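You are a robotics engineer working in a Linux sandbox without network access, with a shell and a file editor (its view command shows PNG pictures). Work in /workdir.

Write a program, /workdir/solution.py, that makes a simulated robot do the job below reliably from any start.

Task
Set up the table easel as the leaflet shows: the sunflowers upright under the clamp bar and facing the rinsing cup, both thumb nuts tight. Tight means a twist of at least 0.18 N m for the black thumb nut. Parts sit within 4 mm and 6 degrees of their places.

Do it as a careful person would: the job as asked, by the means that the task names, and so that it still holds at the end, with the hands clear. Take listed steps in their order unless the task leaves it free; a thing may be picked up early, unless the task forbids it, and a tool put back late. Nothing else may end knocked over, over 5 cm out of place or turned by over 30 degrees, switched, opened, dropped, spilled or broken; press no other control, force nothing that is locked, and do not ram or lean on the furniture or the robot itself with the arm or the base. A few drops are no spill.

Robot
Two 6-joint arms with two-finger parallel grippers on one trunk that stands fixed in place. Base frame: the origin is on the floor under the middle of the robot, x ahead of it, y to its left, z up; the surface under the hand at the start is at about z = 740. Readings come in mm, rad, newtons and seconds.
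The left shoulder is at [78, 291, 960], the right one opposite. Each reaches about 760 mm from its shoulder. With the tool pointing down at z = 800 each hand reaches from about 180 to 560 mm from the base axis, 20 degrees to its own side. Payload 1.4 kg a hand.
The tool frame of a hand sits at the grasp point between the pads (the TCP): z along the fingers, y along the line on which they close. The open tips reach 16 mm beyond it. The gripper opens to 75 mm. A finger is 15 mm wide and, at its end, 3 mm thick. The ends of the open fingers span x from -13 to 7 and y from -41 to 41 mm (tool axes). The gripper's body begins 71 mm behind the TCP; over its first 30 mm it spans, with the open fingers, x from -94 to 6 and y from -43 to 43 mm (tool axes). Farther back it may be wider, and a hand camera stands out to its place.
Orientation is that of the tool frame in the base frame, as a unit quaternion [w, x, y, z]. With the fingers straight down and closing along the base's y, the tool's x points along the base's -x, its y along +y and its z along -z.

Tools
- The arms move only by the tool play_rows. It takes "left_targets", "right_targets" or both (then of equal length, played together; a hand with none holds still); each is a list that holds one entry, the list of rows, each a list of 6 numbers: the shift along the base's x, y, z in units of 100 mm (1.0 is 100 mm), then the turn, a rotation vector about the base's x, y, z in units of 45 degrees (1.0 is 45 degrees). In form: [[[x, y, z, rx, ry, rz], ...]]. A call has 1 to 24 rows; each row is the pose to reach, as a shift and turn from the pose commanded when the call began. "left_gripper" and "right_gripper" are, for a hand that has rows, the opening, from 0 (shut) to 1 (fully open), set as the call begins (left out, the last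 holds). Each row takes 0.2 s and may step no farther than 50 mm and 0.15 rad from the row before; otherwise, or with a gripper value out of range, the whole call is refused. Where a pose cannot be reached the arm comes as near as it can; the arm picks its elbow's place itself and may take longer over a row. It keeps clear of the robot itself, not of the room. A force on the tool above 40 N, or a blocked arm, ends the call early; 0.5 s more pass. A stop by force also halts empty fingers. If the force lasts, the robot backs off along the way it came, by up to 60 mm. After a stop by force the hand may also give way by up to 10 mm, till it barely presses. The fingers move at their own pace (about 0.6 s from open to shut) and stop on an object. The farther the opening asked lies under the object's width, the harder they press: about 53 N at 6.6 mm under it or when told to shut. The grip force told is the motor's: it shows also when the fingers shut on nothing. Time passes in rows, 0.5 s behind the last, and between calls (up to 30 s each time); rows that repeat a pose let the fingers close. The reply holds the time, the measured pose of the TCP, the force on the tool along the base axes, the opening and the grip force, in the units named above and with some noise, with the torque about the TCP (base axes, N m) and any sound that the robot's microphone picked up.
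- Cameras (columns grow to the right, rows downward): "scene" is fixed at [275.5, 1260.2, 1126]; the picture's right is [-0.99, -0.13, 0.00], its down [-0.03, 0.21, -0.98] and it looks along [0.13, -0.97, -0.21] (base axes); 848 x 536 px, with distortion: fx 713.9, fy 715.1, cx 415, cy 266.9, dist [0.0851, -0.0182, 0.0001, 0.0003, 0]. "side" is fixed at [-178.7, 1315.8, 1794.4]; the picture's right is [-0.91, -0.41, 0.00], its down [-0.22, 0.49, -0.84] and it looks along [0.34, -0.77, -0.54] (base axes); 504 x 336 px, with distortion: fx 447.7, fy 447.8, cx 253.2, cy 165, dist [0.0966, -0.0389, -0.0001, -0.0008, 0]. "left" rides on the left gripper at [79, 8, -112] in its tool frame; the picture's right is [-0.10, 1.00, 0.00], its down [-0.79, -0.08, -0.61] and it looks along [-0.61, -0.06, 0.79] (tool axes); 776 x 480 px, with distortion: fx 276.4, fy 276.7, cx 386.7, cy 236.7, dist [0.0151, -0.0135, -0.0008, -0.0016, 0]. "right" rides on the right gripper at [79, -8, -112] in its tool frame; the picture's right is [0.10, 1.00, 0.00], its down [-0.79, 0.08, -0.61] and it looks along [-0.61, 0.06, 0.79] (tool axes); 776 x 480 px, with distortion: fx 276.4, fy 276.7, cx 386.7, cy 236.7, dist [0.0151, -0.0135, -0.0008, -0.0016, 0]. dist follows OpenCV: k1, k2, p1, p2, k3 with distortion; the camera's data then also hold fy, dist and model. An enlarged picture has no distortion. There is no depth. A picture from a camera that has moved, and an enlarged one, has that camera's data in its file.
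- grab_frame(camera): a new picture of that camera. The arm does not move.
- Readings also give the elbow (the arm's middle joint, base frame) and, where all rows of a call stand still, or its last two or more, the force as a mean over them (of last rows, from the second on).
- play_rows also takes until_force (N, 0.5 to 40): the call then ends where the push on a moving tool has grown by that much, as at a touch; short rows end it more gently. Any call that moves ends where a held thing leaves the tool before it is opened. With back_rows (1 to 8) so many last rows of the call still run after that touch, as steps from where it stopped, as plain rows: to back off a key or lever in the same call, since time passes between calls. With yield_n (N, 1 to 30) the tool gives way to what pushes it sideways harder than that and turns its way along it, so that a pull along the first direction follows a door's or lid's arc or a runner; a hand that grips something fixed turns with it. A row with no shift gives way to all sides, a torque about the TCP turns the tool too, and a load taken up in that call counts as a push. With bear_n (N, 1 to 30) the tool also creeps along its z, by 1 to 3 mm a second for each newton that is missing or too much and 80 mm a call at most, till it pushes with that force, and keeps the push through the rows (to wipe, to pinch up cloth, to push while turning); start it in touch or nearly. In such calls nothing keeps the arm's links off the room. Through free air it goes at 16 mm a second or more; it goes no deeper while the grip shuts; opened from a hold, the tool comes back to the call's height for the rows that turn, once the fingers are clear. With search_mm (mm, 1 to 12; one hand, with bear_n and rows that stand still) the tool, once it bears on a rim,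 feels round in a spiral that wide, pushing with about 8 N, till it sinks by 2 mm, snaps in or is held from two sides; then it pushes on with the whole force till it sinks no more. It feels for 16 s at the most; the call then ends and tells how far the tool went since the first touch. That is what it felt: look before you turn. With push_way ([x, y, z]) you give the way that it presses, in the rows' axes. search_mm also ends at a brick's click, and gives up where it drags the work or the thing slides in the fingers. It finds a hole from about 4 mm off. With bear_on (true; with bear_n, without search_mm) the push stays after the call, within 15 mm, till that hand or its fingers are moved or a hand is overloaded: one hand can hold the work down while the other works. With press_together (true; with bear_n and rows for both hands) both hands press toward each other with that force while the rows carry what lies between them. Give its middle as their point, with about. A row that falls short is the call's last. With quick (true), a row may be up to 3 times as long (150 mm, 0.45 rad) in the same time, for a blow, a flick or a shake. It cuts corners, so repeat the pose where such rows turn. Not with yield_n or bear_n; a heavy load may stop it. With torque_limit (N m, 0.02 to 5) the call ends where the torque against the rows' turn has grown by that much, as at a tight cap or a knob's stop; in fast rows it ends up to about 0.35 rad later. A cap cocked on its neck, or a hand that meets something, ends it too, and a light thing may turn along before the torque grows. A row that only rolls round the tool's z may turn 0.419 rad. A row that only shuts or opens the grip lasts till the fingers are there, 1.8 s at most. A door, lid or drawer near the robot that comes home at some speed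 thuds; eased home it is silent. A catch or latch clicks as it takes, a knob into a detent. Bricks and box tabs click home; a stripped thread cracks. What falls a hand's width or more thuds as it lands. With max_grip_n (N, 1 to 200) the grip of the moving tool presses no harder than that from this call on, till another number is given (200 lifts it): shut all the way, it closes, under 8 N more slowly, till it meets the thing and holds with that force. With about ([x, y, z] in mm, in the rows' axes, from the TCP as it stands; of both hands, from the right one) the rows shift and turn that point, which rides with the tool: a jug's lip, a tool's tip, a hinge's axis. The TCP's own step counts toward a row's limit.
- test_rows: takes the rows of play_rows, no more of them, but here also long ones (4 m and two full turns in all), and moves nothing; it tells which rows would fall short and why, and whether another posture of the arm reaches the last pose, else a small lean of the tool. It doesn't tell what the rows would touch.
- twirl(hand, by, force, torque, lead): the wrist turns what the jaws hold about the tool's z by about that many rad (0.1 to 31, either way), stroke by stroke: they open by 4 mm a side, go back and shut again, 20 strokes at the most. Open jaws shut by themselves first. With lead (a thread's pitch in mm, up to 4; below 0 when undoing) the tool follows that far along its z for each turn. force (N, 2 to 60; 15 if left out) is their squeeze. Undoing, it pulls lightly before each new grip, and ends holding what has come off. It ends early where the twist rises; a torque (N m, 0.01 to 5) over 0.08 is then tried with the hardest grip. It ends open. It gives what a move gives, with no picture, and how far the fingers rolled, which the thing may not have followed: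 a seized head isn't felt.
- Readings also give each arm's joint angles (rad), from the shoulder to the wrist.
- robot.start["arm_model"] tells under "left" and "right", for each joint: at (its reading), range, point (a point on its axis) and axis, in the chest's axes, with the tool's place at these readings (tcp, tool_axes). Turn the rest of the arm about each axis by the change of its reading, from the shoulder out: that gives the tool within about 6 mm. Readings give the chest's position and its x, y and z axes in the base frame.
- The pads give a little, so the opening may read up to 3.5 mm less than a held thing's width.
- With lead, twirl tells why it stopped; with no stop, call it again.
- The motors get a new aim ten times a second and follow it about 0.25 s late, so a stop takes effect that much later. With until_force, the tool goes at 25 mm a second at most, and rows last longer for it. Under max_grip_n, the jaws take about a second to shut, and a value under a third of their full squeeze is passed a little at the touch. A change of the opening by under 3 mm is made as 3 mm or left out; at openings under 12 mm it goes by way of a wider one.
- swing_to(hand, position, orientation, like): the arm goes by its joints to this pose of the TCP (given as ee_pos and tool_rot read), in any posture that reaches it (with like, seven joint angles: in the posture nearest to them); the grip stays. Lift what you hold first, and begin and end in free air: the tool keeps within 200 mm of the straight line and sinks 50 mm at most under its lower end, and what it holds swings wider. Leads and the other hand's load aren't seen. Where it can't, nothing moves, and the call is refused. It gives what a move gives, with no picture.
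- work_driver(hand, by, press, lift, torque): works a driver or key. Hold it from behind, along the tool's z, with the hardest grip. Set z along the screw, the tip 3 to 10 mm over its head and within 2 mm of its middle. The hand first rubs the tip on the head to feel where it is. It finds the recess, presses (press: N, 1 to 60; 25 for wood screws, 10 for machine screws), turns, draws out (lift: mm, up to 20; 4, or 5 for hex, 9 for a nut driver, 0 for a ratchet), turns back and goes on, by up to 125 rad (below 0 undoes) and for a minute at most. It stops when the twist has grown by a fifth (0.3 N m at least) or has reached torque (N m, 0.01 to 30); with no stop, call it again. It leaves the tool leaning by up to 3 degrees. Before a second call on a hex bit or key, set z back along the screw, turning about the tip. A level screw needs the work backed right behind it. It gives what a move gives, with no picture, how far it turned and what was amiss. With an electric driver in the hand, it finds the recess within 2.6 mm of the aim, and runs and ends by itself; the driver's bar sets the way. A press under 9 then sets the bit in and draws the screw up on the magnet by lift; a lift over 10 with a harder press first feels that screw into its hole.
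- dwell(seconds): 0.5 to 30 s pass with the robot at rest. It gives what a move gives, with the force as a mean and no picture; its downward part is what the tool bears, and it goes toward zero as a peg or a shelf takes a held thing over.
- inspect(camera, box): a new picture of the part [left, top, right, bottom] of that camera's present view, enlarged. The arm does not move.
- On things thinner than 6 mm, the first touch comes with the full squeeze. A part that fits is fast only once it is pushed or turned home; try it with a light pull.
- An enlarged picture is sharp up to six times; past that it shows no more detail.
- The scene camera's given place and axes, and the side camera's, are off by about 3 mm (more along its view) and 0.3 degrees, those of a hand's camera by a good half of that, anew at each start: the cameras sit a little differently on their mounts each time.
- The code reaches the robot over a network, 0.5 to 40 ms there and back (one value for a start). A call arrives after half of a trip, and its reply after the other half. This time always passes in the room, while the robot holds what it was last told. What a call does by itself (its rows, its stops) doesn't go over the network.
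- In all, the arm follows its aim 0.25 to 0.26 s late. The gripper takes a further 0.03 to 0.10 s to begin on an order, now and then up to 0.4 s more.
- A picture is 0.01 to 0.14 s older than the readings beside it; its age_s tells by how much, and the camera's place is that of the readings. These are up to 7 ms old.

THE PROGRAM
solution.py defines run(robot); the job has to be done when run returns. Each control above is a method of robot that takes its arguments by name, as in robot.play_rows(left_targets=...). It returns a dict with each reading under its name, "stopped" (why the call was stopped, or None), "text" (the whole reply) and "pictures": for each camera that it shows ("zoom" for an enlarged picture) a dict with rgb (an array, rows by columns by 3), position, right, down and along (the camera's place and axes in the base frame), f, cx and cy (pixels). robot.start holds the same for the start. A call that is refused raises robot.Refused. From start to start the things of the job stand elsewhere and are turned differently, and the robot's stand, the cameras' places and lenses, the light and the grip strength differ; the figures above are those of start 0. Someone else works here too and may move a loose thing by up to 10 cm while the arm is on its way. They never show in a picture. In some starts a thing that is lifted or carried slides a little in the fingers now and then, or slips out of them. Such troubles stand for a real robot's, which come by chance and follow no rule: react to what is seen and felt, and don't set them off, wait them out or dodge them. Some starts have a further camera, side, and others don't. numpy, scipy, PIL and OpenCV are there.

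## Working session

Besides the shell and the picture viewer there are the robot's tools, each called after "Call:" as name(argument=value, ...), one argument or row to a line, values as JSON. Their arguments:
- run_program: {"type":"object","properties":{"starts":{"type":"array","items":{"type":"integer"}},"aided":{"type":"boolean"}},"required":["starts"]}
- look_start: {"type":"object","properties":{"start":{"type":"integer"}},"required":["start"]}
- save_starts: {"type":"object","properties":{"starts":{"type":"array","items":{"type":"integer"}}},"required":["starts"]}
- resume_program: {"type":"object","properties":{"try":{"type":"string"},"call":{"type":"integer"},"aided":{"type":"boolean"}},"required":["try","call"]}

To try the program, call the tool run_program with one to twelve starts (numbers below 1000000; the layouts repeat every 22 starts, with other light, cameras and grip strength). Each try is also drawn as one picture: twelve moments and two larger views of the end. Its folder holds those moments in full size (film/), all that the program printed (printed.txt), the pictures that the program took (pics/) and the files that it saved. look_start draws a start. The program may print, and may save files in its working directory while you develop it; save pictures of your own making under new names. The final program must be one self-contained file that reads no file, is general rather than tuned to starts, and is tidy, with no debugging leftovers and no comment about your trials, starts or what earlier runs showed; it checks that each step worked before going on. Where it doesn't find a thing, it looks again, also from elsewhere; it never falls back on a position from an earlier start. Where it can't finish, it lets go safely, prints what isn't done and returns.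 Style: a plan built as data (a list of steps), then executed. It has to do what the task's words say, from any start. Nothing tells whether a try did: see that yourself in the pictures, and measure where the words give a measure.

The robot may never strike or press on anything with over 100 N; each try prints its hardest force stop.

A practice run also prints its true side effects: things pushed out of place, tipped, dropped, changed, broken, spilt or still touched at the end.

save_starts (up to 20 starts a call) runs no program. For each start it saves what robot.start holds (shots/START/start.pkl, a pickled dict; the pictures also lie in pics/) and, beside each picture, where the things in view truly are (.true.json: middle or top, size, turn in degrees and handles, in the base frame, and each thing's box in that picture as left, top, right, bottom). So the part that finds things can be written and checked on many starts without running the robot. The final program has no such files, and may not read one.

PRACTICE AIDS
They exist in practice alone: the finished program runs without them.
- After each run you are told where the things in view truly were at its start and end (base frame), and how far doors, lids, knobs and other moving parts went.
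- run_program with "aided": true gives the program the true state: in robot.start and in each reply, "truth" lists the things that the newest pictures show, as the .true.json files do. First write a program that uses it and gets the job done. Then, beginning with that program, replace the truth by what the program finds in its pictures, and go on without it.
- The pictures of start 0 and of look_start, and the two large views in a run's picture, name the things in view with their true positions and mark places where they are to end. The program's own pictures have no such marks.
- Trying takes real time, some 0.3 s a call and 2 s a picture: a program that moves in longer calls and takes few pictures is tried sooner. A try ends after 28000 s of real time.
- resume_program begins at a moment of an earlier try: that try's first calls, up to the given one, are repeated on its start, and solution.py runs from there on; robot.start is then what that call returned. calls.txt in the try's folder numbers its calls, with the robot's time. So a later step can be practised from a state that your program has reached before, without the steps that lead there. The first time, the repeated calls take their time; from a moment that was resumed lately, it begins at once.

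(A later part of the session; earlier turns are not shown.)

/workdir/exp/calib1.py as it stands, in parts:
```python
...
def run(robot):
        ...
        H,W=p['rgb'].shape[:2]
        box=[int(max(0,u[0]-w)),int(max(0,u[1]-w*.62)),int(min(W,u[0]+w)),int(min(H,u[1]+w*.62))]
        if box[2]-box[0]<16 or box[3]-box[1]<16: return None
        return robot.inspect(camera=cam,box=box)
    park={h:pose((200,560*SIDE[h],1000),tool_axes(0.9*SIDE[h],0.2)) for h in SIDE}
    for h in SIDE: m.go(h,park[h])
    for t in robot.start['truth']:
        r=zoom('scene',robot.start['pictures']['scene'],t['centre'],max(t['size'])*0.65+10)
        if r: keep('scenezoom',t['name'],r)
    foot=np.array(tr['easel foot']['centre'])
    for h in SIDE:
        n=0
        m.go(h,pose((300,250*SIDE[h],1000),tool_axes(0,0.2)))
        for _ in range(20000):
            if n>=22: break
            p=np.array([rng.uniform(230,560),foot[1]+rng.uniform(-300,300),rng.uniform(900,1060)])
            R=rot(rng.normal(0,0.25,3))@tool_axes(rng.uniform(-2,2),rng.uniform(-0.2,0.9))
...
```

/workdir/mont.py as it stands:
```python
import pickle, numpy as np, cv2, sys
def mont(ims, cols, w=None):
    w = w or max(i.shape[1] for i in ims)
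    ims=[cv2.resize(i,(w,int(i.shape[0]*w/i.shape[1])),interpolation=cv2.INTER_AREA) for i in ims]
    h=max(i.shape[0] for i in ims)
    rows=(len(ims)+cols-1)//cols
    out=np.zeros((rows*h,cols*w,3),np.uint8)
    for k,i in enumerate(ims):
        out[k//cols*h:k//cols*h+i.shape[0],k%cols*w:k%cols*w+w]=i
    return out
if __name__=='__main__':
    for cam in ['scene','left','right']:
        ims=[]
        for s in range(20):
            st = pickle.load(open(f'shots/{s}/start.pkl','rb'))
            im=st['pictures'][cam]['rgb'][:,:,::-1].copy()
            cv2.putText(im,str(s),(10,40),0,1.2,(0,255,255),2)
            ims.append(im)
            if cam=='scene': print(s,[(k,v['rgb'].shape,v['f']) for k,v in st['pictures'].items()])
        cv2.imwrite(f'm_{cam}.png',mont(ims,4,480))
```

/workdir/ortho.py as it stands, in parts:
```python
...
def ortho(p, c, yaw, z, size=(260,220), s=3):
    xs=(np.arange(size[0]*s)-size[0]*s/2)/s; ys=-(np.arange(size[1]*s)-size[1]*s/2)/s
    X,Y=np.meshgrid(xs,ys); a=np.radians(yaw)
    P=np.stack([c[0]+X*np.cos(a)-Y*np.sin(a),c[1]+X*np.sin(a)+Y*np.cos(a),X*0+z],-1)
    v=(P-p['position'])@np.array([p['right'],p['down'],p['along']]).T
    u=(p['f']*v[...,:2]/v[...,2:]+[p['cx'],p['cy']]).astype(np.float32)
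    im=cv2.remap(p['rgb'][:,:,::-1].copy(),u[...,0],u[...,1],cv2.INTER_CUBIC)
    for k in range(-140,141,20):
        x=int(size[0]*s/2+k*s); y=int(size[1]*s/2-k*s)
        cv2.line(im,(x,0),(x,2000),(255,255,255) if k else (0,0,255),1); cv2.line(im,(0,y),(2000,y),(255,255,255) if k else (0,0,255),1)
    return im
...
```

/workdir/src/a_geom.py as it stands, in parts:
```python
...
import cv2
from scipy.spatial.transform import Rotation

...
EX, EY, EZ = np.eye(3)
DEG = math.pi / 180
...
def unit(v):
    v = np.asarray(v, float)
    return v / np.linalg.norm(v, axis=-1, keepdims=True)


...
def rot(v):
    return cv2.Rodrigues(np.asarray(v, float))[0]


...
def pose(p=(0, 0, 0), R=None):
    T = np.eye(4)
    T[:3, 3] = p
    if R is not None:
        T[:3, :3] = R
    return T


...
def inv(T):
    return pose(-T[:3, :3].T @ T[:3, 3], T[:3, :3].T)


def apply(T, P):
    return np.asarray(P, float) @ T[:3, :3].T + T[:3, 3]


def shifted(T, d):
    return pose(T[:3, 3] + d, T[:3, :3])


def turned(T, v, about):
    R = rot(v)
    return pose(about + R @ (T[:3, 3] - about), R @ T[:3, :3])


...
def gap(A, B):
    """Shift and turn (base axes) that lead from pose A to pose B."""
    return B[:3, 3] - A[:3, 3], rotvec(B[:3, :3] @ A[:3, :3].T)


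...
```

View /workdir/v.png

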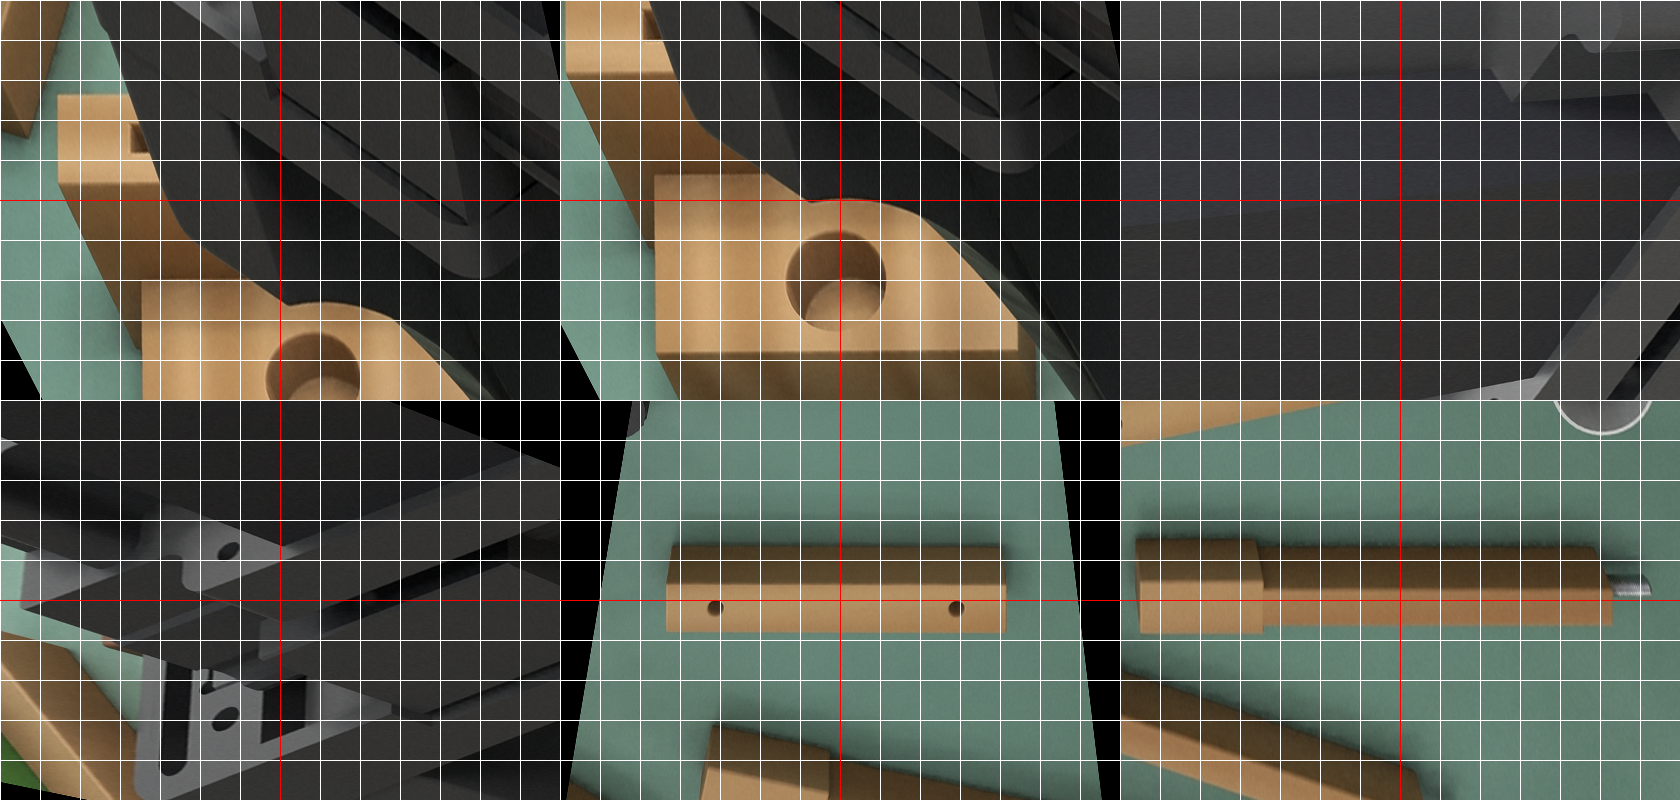

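```bash
cd /workdir; cat > src/b_shapes.py <<'EOF'
# ---------------------------------------------------------------- shapes of the parts

OUTER, RIM, FOLD = 0, 1, 2


class Solid:
    """A convex body, kept as its corners and its bounding planes."""

    def __init__(self, corners):
        self.corners = np.asarray(corners, float)
        planes = ConvexHull(self.corners).equations
        _, first = np.unique(np.round(planes, 4) + 0.0, axis=0, return_index=True)
        self.normals, self.offsets = planes[first, :3], planes[first, 3]
        self.middle = (self.corners.min(0) + self.corners.max(0)) / 2
        self.radius = np.linalg.norm(self.corners - self.middle, axis=1).max()

    def distance(self, P):
        return (P @ self.normals.T + self.offsets).max(-1)

    def hides(self, eye, P, grow):
        """Which of the points P lie behind this body, grown by so much, as seen from eye."""
        start = self.normals @ eye + self.offsets - grow
        slope = (P - eye) @ self.normals.T
        slope[np.abs(slope) < 1e-9] = 1e-9
        t = -start / slope
        enter = np.where(slope < 0, t, 0.0).max(1)
        leave = np.where(slope > 0, t, 1.0).min(1)
        return np.maximum(enter, 0.0) < np.minimum(leave, 1.0)


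def cuboid(lo, hi):
    return Solid([[x, y, z] for x in (lo[0], hi[0]) for y in (lo[1], hi[1]) for z in (lo[2], hi[2])])


def drum(radius, z0, z1, x=0.0, y=0.0):
    a = np.arange(12) * math.pi / 6
    return Solid([[x + radius * math.cos(t), y + radius * math.sin(t), z] for t in a for z in (z0, z1)])


class Shape:
    """A part as points along its edges (for pictures) and convex bodies (for hiding and clearance)."""

    def __init__(self, paint):
        self.paint, self.solids, self.rounds, self.rows = paint, [], [], []

    def line(self, a, b, n1, n2, kind):
        a, b = np.array(a, float), np.array(b, float)
        length = np.linalg.norm(b - a)
        count = int(np.clip(length / 2.0, 5, 40))
        for s in np.linspace(1.5 / length, 1 - 1.5 / length, count):
            self.rows.append(np.r_[a + s * (b - a), unit(b - a), n1, n2, kind, self.edge_count()])
        self.rows[-1][-1] += 0.5

    def edge_count(self):
        return math.ceil(self.rows[-1][-1]) if self.rows else 0

    def box(self, lo, hi, without=None):
        """A block; `without` = (axis, end) leaves out the edges of one face."""
        self.solids.append(cuboid(lo, hi))
        ends, axes = np.array([lo, hi], float), np.eye(3)
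        for k in range(3):
            i, j = (k + 1) % 3, (k + 2) % 3
            for u in (0, 1):
                for v in (0, 1):
                    if without in ((i, u), (j, v)):
                        continue
                    a = ends[u, i] * axes[i] + ends[v, j] * axes[j]
                    self.line(a + lo[k] * axes[k], a + hi[k] * axes[k],
                              (2 * u - 1) * axes[i], (2 * v - 1) * axes[j], OUTER)
        return self

    def slot(self, x, y, z, wide, deep, face=1):
        c = [np.array([x + i * wide / 2, y + j * deep / 2, z]) for i, j in ((-1, -1), (1, -1), (1, 1), (-1, 1))]
        for k, wall in enumerate((EY, -EX, -EY, EX)):
            self.line(c[k], c[(k + 1) % 4], face * EZ, wall, RIM)
        return self

    def ring(self, x, y, z, radius, face=1, kind=RIM):
        count = 4 * int(np.clip(radius, 4, 12))
        for k in range(count):
            a = 2 * math.pi * (k + 0.5) / count
            out = np.array([math.cos(a), math.sin(a), 0.0])
            self.rows.append(np.r_[np.array([x, y, z]) + radius * out, np.cross(EZ, out), face * EZ,
                                   out if kind == OUTER else -out, kind, self.edge_count()])
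            if (k + 1) % (count // 4) == 0:
                self.rows[-1][-1] += 0.5
        return self

    def round(self, radius, z0, z1):
        self.solids.append(drum(radius, z0, z1))
        self.rounds.append((radius, z0, z1))
        return self

    def done(self):
        self.rows = np.array(self.rows)
        self.rows[:, -1] = np.floor(self.rows[:, -1])
        corners = np.vstack([s.corners for s in self.solids])
        self.lo, self.hi = corners.min(0), corners.max(0)
        self.middle, self.radius = (self.lo + self.hi) / 2, np.linalg.norm(self.hi - self.lo) / 2
        return self

    def edges(self, eye):
        """Rows (point, tangent, two face normals, kind, edge number) of the edges turned toward eye."""
        rows, number = [self.rows], self.rows[-1, -1]
        reach, toward = math.hypot(eye[0], eye[1]), math.atan2(eye[1], eye[0])
        for radius, z0, z1 in self.rounds:
            for sign in (-1, 1) if reach > 1.5 * radius else ():
                a = toward + sign * math.acos(radius / reach)
                out, number = np.array([math.cos(a), math.sin(a), 0.0]), number + 1
                front = np.array([math.cos(toward), math.sin(toward), 0.0])
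                rows.append([np.r_[radius * out + z * EZ, EZ, front, unit(out - 0.3 * front), OUTER, number]
                             for z in np.linspace(z0 + 1, z1 - 1, int(np.clip((z1 - z0) / 1.5, 4, 16)))])
        rows = np.vstack(rows)
        sight = unit(eye - rows[:, :3])
        f1, f2 = (sight * rows[:, 6:9]).sum(1), (sight * rows[:, 9:12]).sum(1)
        facing = np.where(rows[:, 12] == OUTER, np.maximum(f1, f2), np.where(rows[:, 12] == RIM, f1, np.minimum(f1, f2)))
        keep = facing > 0.08
        return rows[keep], f1[keep], f2[keep]
EOF
cat > exp/dims.py <<'EOF'
D0=dict(f_bx=110,f_by=22,f_bz=40,f_px=90,f_front=-115,f_back=55,f_pz=18,f_mx=60,f_mw=27.3,f_md=15.3,f_cy=-79,f_cr=25.5,
 u_w=13,u_t=7,u_sh=62.3,u_w2=9,u_top=236.3,u_r=3,u_len=259,
 l_x=108,l_front=-36,l_back=14,l_z=26,l_hx=60,l_hw=19.5,l_hd=15.5,l_gy=-20,l_gw=184,l_gd=17,
 c_x=82,c_front=-37,c_back=15,c_z=18,c_hx=60,c_hw=19.5,c_hd=15.5,
 h_x=85,h_y=12,h_z=14,h_hx=60,h_r=4,
 v_x=90,v_y=7.5,v_z=130,b_x=105,b_y=30,b_z=18,
 p_r=24,p_z=50,p_ri=22,n_r=14,n_z0=4,n_z=14,n_rt=13,n_hr=3.2,n_hub=9)
def make_shapes(d):
    d=type('D',(),d); S={}
    s=Shape('wood').box((-d.f_bx,-d.f_by,0),(d.f_bx,d.f_by,d.f_bz))
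    s.box((-d.f_px,d.f_front,0),(d.f_px,-d.f_by,d.f_pz),(1,1)).box((-d.f_px,d.f_by,0),(d.f_px,d.f_back,d.f_pz),(1,0))
    for x in (-1,1): s.slot(x*d.f_mx,0,d.f_bz,d.f_mw,d.f_md)
    S['foot']=s.ring(0,d.f_cy,d.f_pz,d.f_cr).done()
    S['upright']=Shape('wood').box((-d.u_w,-d.u_t,0),(d.u_w,d.u_t,d.u_sh),(2,1)).box((-d.u_w2,-d.u_t,d.u_sh),(d.u_w2,d.u_t,d.u_top),(2,0)).round(d.u_r,d.u_top,d.u_len).ring(0,0,d.u_len,d.u_r,1,OUTER)
    for x in (-1,1):
        for y in (-1,1): S['upright'].line((x*d.u_w2,y*d.u_t,d.u_sh),(x*d.u_w,y*d.u_t,d.u_sh),EZ,y*EY,OUTER)
        S['upright'].line((x*d.u_w,-d.u_t,d.u_sh),(x*d.u_w,d.u_t,d.u_sh),EZ,x*EX,OUTER)
    S['upright'].done()
    s=Shape('wood').box((-d.l_x,d.l_front,0),(d.l_x,d.l_back,d.l_z)).slot(0,d.l_gy,d.l_z,d.l_gw,d.l_gd)
    for x in (-1,1): s.slot(x*d.l_hx,0,d.l_z,d.l_hw,d.l_hd)
    S['ledge']=s.done()
    s=Shape('dark').box((-d.c_x,d.c_front,0),(d.c_x,d.c_back,d.c_z))
    for x in (-1,1): s.slot(x*d.c_hx,0,d.c_z,d.c_hw,d.c_hd)
    S['clamp']=s.done()
    s=Shape('wood').box((-d.h_x,-d.h_y,0),(d.h_x,d.h_y,d.h_z))
    for x in (-1,1): s.ring(x*d.h_hx,0,d.h_z,d.h_r)
    S['head']=s.done()
    S['canvas']=Shape('any').box((-d.v_x,-d.v_y,0),(d.v_x,d.v_y,d.v_z)).done()
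    S['block']=Shape('wood').box((-d.b_x,-d.b_y,0),(d.b_x,d.b_y,d.b_z)).done()
    S['cup']=Shape('any').round(d.p_r,0,d.p_z).ring(0,0,d.p_z,d.p_r,1,OUTER).ring(0,0,0,d.p_r,-1,OUTER).done()
    S['nut']=Shape('any').round(d.n_r,d.n_z0+1,d.n_z-1).ring(0,0,d.n_z,d.n_rt,1,OUTER).ring(0,0,d.n_z0,d.n_rt,-1,OUTER).ring(0,0,d.n_z,d.n_hr).done()
    return S
EOF
cat > src/c_view.py <<'EOF'
# ---------------------------------------------------------------- pictures

class View:
    """One picture with its lens; points are given in the camera's axes."""

    def __init__(self, picture):
        axes = np.column_stack([picture["right"], picture["down"], picture["along"]])
        u, _, vt = np.linalg.svd(axes)
        self.given = pose(picture["position"], u @ vt)
        self.f = np.array([picture["f"], picture.get("fy", picture["f"])], float)
        self.centre = np.array([picture["cx"], picture["cy"]], float)
        self.dist = np.asarray(picture.get("dist", np.zeros(5)), float)
        self.rgb = np.ascontiguousarray(picture["rgb"], np.uint8)
        self.size = np.array(self.rgb.shape[1::-1])
        self.smooth = cv2.GaussianBlur(self.rgb.astype(np.float32), (0, 0), 0.8)

    def project(self, P):
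        z = np.maximum(P[..., 2], 1.0)
        x, y = np.clip(P[..., 0] / z, -2.2, 2.2), np.clip(P[..., 1] / z, -2.2, 2.2)
        k1, k2, p1, p2, k3 = self.dist
        r2 = np.minimum(x * x + y * y, 3.6)
        k = 1 + r2 * (k1 + r2 * (k2 + r2 * k3))
        u = x * k + 2 * p1 * x * y + p2 * (r2 + 2 * x * x)
        v = y * k + 2 * p2 * x * y + p1 * (r2 + 2 * y * y)
        return np.stack([u, v], -1) * self.f + self.centre

    def rays(self, uv):
        K = np.array([[self.f[0], 0, self.centre[0]], [0, self.f[1], self.centre[1]], [0, 0, 1]])
        xy = cv2.undistortPoints(np.asarray(uv, float).reshape(-1, 1, 2), K, self.dist)[:, 0]
        return np.column_stack([xy, np.ones(len(xy))])

    def shows(self, P, border=4):
        uv = self.project(P)
        return (P[..., 2] > 15) & (uv > border).all(-1) & (uv < self.size - 1 - border).all(-1)

    def colours(self, uv):
        uv = uv.astype(np.float32)
        return cv2.remap(self.smooth, uv[..., 0], uv[..., 1], cv2.INTER_LINEAR, borderMode=cv2.BORDER_REPLICATE)


def redness(rgb):
    return np.log((rgb[..., 0] + 6.0) / (rgb[..., 1] + 6.0))


def hidden(eye, P, bodies):
    """Which points lie behind any of the bodies, each given as (solid, pose, margin)."""
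    out = np.zeros(len(P), bool)
    if not len(P):
        return out
    sight = unit(P - eye)
    for solid, T, grow in bodies:
        c = apply(T, solid.middle) - eye
        near = (c @ c - (sight @ c) ** 2 < (solid.radius + abs(grow)) ** 2) & ~out
        if near.any():
            back = inv(T)
            out[near] = solid.hides(apply(back, eye), apply(back, P[near]), grow)
    return out


class Edges:
    """The edge points of a part that a picture should show, with the places where it does."""

    def __init__(self, view, camera, shape, T, bodies, spacing=4.0):
        eye = camera[:3, 3]
        rows, f1, f2 = shape.edges(apply(inv(T), eye))
        to_cam = inv(camera) @ T
        P = apply(to_cam, rows[:, :3])
        uv = view.project(P)
        along = view.project(P + 0.5 * rows[:, 3:6] @ to_cam[:3, :3].T) - uv
        scale = np.linalg.norm(along, axis=1) + 1e-9
        keep = view.shows(P) & (scale > 0.12 * view.f[0] / np.maximum(P[:, 2], 1.0))
        keep[keep] = ~hidden(eye, apply(T, rows[keep, :3]), bodies)
        cells = np.column_stack([rows[:, 13], uv // spacing])[keep]
        index = np.flatnonzero(keep)[np.sort(np.unique(cells, axis=0, return_index=True)[1])]
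        rows, f1, f2, P = rows[index], f1[index], f2[index], P[index]
        self.view, self.shape, self.local, self.edge = view, shape, rows[:, :3], rows[:, 13].astype(int)
        self.uv, self.along = uv[index], along[index] / scale[index, None]
        self.normal = np.column_stack([self.along[:, 1], -self.along[:, 0]])
        outward = view.project(P + 0.3 * (rows[:, 6:9] + rows[:, 9:12]) @ to_cam[:3, :3].T) - self.uv
        self.normal *= np.where((outward * self.normal).sum(1) < 0, -1.0, 1.0)[:, None]
        self.outline = (rows[:, 12] == OUTER) & (np.minimum(f1, f2) < 0)
        self.grazing = (rows[:, 12] == OUTER) & (np.minimum(f1, f2) > 0) & (np.minimum(f1, f2) < 0.12)
        self.rows = rows

    def __len__(self):
        return len(self.uv)

    def profile(self, reach):
        """How much each place within `reach` pixels across an edge looks like that edge."""
        steps = np.arange(-reach - 3, reach + 4)
        uv = self.uv[:, None] + steps[:, None] * self.normal[:, None]
        rgb = sum(self.view.colours(uv + k * self.along[:, None]) for k in (-2, 0, 2)) / 3
        red = redness(rgb)
        step = (rgb[:, 4:-2] - rgb[:, 2:-4]) / (rgb[:, 3:-3].mean(-1, keepdims=True) + 25.0)
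        tone = step.mean(-1)
        strength = np.sqrt(tone ** 2 + 6.0 * ((step - tone[..., None]) ** 2).mean(-1))
        if self.shape.paint != "any":
            inner, outer = red[:, :-6], red[:, 6:]
            wooden = np.where(self.outline[:, None], inner, np.minimum(inner, outer))
            strength = strength * np.clip((wooden + 0.02) / 0.12, 0.0, 1.0)
        return strength

    def search(self, reach, spread):
        """The offset of the likeliest edge at each point, and a weight (0 where there is none)."""
        strength = self.profile(reach + 1)
        offsets = np.arange(-reach, reach + 1)
        mid = strength[:, 1:-1]
        peaks = (mid >= strength[:, :-2]) & (mid > strength[:, 2:]) & (mid > 0.025)
        score = peaks * np.sqrt(mid / (mid + 0.15)) * np.exp(-0.5 * (offsets / np.reshape(spread, (-1, 1))) ** 2)
        best, each = score.argmax(1), np.arange(len(self))
        a, b, c = (strength[each, best + k] for k in (0, 1, 2))
        fine = np.clip(0.5 * (a - c) / np.minimum(a - 2 * b + c, -1e-9), -0.5, 0.5)
        return offsets[best] + fine, (score[each, best] > 1e-4) * b / (b + 0.05)

    def gradient(self, camera, T, about):
        """Pixels across the edge per shift and turn (about a point) of the part, in base axes."""
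        W = apply(T, self.local)
        P = apply(inv(camera), W)
        n = self.normal * self.view.f / P[:, 2:]
        g = np.column_stack([n, -(n * P[:, :2]).sum(1) / P[:, 2]]) @ camera[:3, :3].T
        return np.hstack([g, np.cross(W - about, g)])
EOF
sed -i 's/^from scipy.spatial.transform import Rotation/from scipy.spatial import ConvexHull\nfrom scipy.spatial.transform import Rotation/' src/a_geom.py
cat > off.py <<'EOF'
import pickle, sys
for f in ['src/a_geom.py','src/b_shapes.py','src/c_view.py','exp/dims.py']: exec(open('/workdir/'+f).read())
np.set_printoptions(precision=2,suppress=True,linewidth=170)
KIND={'easel foot':'foot','easel upright':'upright','easel ledge':'ledge','dark clamp bar':'clamp','easel head bar':'head','sunflower canvas':'canvas','canvas block':'block','rinsing cup':'cup','black thumb nut':'nut'}
def truth_pose(t,S):
    k=KIND[t['name']]; R=rot(EZ*t['yaw']*DEG)
    if t['tilt']>45: R=R@rot(-EX*math.pi/2)
    return k,pose(np.array(t['centre'])-R@S[k].middle,R)
def readpose(r,h):
    w,x,y,z=r[h+'_tool_rot']
    return pose(r[h+'_ee_pos'],Rotation.from_quat([x,y,z,w]).as_matrix())
def hand_bodies(T,w=75):
    out=[]
    for s in (-1,1):
        out.append((Solid([[x,s*(w/2+y),z] for x,y,z in [(-9,0,16),(7,0,16),(-9,3,16),(7,3,16),(7,0,-71),(7,12,-71),(-94,0,-71),(-94,12,-71),(7,12,-50)]]),T,3))
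    out.append((cuboid((-94,-48,-140),(6,48,-66)),T,3))
    return out
def draw(view,E,off=None,w=None,im=None):
    im=view.rgb[:,:,::-1].copy() if im is None else im
    for i in range(len(E)):
        cv2.circle(im,tuple((E.uv[i]*16).astype(int)),12,(0,0,255) if w is None or w[i]<=0 else (0,255,0),-1,cv2.LINE_AA,4)
    return im
EOF
cat > ba.py <<'EOF'
exec(open('/workdir/off.py').read())
from mont import mont
O=np.array([450,0,780.])
def twist(T,x): return shifted(turned(T,x[3:],O),x[:3])
def load(run):
    L=pickle.load(open(f'runs/{run}/log.pkl','rb')); S=make_shapes(D0)
    tr={}
    for l in L['log']:
        for t in l['truth']:
            if t['name'] in KIND: tr[(t['name'],tuple(t['centre']))]=t
    objs=[list(truth_pose(t,S)) for t in tr.values()]
    if not any(k=='block' for k,T in objs):
        T=[T for k,T in objs if k=='canvas'][0]; objs.append(['block',shifted(T,-6*EZ)])
    cams=[]
    for l in L['log']:
        v=View(l['pic']); v.smooth=v.smooth.astype(np.float16)
        if l['kind']=='full' or (l['kind']=='scenezoom' and not cams): cams.append(dict(views=[],T=v.given,l={k:x for k,x in l.items() if k not in('pic','truth')},given=v.given))
        cams[-1]['views'].append(v)
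    return objs,cams
def bodies(objs,S,cam):
    B=[(s,T,-0.4) for k,T in objs for s in S[k].solids]
    if cam['l']['kind']=='full':
        h=cam['l']['hand']; B+=hand_bodies(cam['T']@inv(cam['given'])@readpose(cam['l']['read'],h))
    return B
class F32:
    def __init__(s,v): s.v=v
    def __enter__(s): s.v.smooth=s.v.smooth.astype(np.float32); return s.v
    def __exit__(s,*a): s.v.smooth=s.v.smooth.astype(np.float16)
def coarse(cam,objs,S):
    with F32(cam['views'][0]) as v:
        B=bodies(objs,S,cam); wood=cv2.GaussianBlur(np.clip(redness(v.smooth)/0.2,0,1),(0,0),2)
        pts=[];sg=[]
        for k,T in objs:
            if S[k].paint=='any': continue
            E=Edges(v,cam['T'],S[k],T,B); m=E.outline
            if m.sum()==0: continue
            for d in (-3,3): pts.append(v.rays(E.uv[m]+d*E.normal[m])); sg+=[-np.sign(d)]*m.sum()
        pts=np.vstack(pts); sg=np.array(sg); best=(-1e9,None)
        for c in np.arange(-6,6.1,2):
          for a in np.arange(-7,7.1,1):
            for b in np.arange(-7,7.1,1):
                R=rot(np.array([a,b,c])*DEG); uv=np.clip(v.project(pts@R),0,v.size-1).astype(int)
                s=wood[uv[:,1],uv[:,0]]@sg
                if s>best[0]: best=(s,R)
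        cam['T']=cam['T']@pose(R=best[1])
def solve(data,d,reach,spread,fit_dims,fit_obj):
    S=make_shapes(d); names=list(d); nd=len(names)
    SD=[make_shapes(dict(d,**{n:d[n]+1e-3})) for n in names] if fit_dims else []
    Hd=np.eye(nd)*(1/2.0**2); bd=np.array([(D0[n]-d[n])/2.0**2 for n in names]); back=[]; allr=[]
    for objs,cams in data:
        n=nd+6*len(objs)+6*len(cams); H=np.zeros((n,n)); b=np.zeros(n)
        for j,(k,T) in enumerate(objs):
            o=nd+6*j; c=T[:3,3]-O; A=np.eye(6); A[:3,3:]=-np.cross(np.eye(3),-c).T*-1
            A[:3,3:]=np.array([[0,c[2],-c[1]],[-c[2],0,c[0]],[c[1],-c[0],0]])
            sig=np.array([1,1,.02,1e-4,1e-4,.01]) if fit_obj else np.array([.01,.01,.01,1e-5,1e-5,1e-5])
            if k in('nut','cup'): sig[5]=1e-4
            e=np.r_[gap(T,objs[j][1] if len(objs[j])<3 else objs[j][2])] if False else np.r_[gap(T,T0[id(objs)][j])]
            H[o:o+6,o:o+6]+=A.T@np.diag(sig**-2)@A; b[o:o+6]+=A.T@(e/sig**2)
        for i,cam in enumerate(cams):
            B=bodies(objs,S,cam); c=nd+6*len(objs)+6*i; H[c:c+6,c:c+6]+=np.diag([1e-3]*3+[100]*3); cam['n']=0
            for vi,v in enumerate(cam['views']):
              if reach>6 and vi>0 and cam['l']['kind']=='full': continue
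              with F32(v):
                for j,(k,T) in enumerate(objs):
                    E=Edges(v,cam['T'],S[k],T,B)
                    if len(E)<8: continue
                    off,w=E.search(reach,spread); w=w*~E.grazing
                    w=w/(1+(off/(spread*0.5))**2)**2*(0.2 if S[k].paint=='any' else 1)
                    w=w/np.maximum(1,np.bincount(E.edge)[E.edge]/6)/0.7**2
                    G=E.gradient(cam['T'],T,O); J=np.zeros((len(E),nd+12)); J[:,nd:nd+6]=G; J[:,nd+6:]=-G
                    if fit_dims:
                        eye=apply(inv(T),cam['T'][:3,3]); r0=S[k].edges(eye)[0]
                        idx=np.abs(E.rows[:,None,:3]-r0[None,:,:3]).sum(-1).argmin(1)
                        for a,nm in enumerate(names):
                            if nm[0]!=dict(foot='f',upright='u',ledge='l',clamp='c',head='h',canvas='v',block='b',cup='p',nut='n')[k]: continue
                            r1=SD[a][k].edges(eye)[0]
                            if len(r1)==len(r0):
                                dd=(r1[idx,:3]-r0[idx,:3])/1e-3
                                if np.abs(dd).max()<3: J[:,a]=(G[:,:3]*(dd@T[:3,:3].T)).sum(1)
                    ix=np.r_[:nd,nd+6*j:nd+6*j+6,c:c+6]
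                    H[np.ix_(ix,ix)]+=J.T@(J*w[:,None]); b[ix]+=J.T@(w*off); allr.append(off[w>0]); cam['n']+=(np.abs(off[w>0])<1).sum()
        K=np.linalg.solve(H[nd:,nd:],np.column_stack([H[nd:,:nd],b[nd:]]))
        Hd+=H[:nd,:nd]-H[:nd,nd:]@K[:,:nd]; bd+=b[:nd]-H[:nd,nd:]@K[:,-1]; back.append(K)
    for nm in FIXED: a=names.index(nm); Hd[a,a]+=1e6; bd[a]+=1e6*(D0[nm]-d[nm])
    xd=np.linalg.solve(Hd,bd) if fit_dims else np.zeros(nd)
    for (objs,cams),K in zip(data,back):
        x=(K[:,-1]-K[:,:nd]@xd).reshape(-1,6)
        for j in range(len(objs)): objs[j][1]=twist(objs[j][1],x[j])
        for i,cam in enumerate(cams): cam['T']=twist(cam['T'],x[len(objs)+i])
    r=np.concatenate(allr); print('reach',reach,'median',np.median(abs(r)),'inl',(abs(r)<1).mean(),flush=True)
    return {n:d[n]+x for n,x in zip(names,xd)},np.sqrt(np.diag(np.linalg.inv(Hd)))
FIXED=['f_mx','f_bx']
if __name__=='__main__':
    data=[load(r) for r in sys.argv[1:]]; S=make_shapes(D0); d=dict(D0)
    T0={id(o):[T.copy() for k,T in o] for o,c in data}
    for objs,cams in data:
        for cam in cams[1:]: coarse(cam,objs,S)
    for reach,spread,fd,fo in [(10,6,0,0),(10,5,0,0),(8,4,0,0),(7,3,0,0),(7,3,1,1),(6,4,1,1),(6,4,1,1),(6,3,1,1),(5,2,1,1),(4,1.5,1,1),(4,1.5,1,1)]:
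        d,sd=solve(data,d,reach,spread,fd,fo)
    print({n:(round(float(d[n]),2),round(float(s),2)) for n,s in zip(d,sd)})
    S=make_shapes(d); ims=[]
    objs,cams=data[0]
    for cam in cams[1::8]:
        for v in cam['views'][:2]:
          with F32(v):
            im=None
            for k,T in objs:
                E=Edges(v,cam['T'],S[k],T,bodies(objs,S,cam))
                if len(E): off,w=E.search(3,2); im=draw(v,E,off,w*(abs(off)<1),im)
            ims.append(im)
    cv2.imwrite('v.png',mont(ims[:6],2))
    pickle.dump((d,[(o,[{k:x for k,x in c.items() if k!='views'} for c in cs]) for o,cs in data]),open('ba.pkl','wb'))
EOF
time timeout 570 python3 ba.py 006_start0 006_start5 006_start16
```

```text
reach 10 median 1.8787331841886044 inl 0.2860189056229957
reach 10 median 1.1558973789215088 inl 0.4425185885161515
reach 8 median 0.9078634157776833 inl 0.5379537405011723
reach 7 median 0.8110773265361786 inl 0.5850735079755113
reach 7 median 0.7631011605262756 inl 0.6114628484903949
reach 6 median 0.7431056499481201 inl 0.6045021861336665
reach 6 median 0.49142980575561523 inl 0.7581518255948096
reach 6 median 0.36975449323654175 inl 0.8424000745547561
reach 5 median 0.33161234855651855 inl 0.8665677988990321
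reach 4 median 0.315582811832428 inl 0.876685611843855
reach 4 median 0.30838096141815186 inl 0.8787591072105002
{'f_bx': (110.0, 0.0), 'f_by': (21.93, 0.01), 'f_bz': (39.22, 0.01), 'f_px': (89.98, 0.01), 'f_front': (-110.07, 0.02), 'f_back': (59.82, 0.02), 'f_pz': (17.16, 0.01), 'f_mx': (60.0, 0.0), 'f_mw': (26.36, 0.02), 'f_md': (13.8, 0.02), 'f_cy': (-75.3, 0.01), 'f_cr': (24.82, 0.01), 'u_w': (13.09, 0.02), 'u_t': (6.35, 0.01), 'u_sh': (61.42, 0.04), 'u_w2': (9.01, 0.01), 'u_top': (235.57, 0.04), 'u_r': (2.34, 0.02), 'u_len': (257.74, 0.06), 'l_x': (108.03, 0.04), 'l_front': (-35.86, 0.04), 'l_back': (14.09, 0.04), 'l_z': (25.14, 0.03), 'l_hx': (60.04, 0.04), 'l_hw': (17.83, 0.08), 'l_hd': (13.65, 0.06), 'l_gy': (-20.97, 0.04), 'l_gw': (183.35, 0.11), 'l_gd': (15.98, 0.05), 'c_x': (81.6, 0.03), 'c_front': (-37.54, 0.03), 'c_back': (13.83, 0.03), 'c_z': (17.26, 0.02), 'c_hx': (59.92, 0.03), 'c_hw': (18.02, 0.06), 'c_hd': (14.3, 0.04), 'h_x': (84.82, 0.04), 'h_y': (11.84, 0.03), 'h_z': (13.51, 0.03), 'h_hx': (60.03, 0.04), 'h_r': (3.56, 0.03), 'v_x': (89.77, 0.11), 'v_y': (7.31, 0.05), 'v_z': (128.75, 0.1), 'b_x': (104.98, 0.05), 'b_y': (29.77, 0.02), 'b_z': (16.85, 0.03), 'p_r': (24.04, 0.03), 'p_z': (50.16, 0.06), 'p_ri': (22.0, 2.0), 'n_r': (13.71, 0.06), 'n_z0': (4.47, 0.08), 'n_z': (14.09, 0.07), 'n_rt': (13.01, 0.06), 'n_hr': (2.86, 0.12), 'n_hub': (9.0, 2.0)}
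real	1m54.148s
user	3m9.160s
sys	0m2.262s
```

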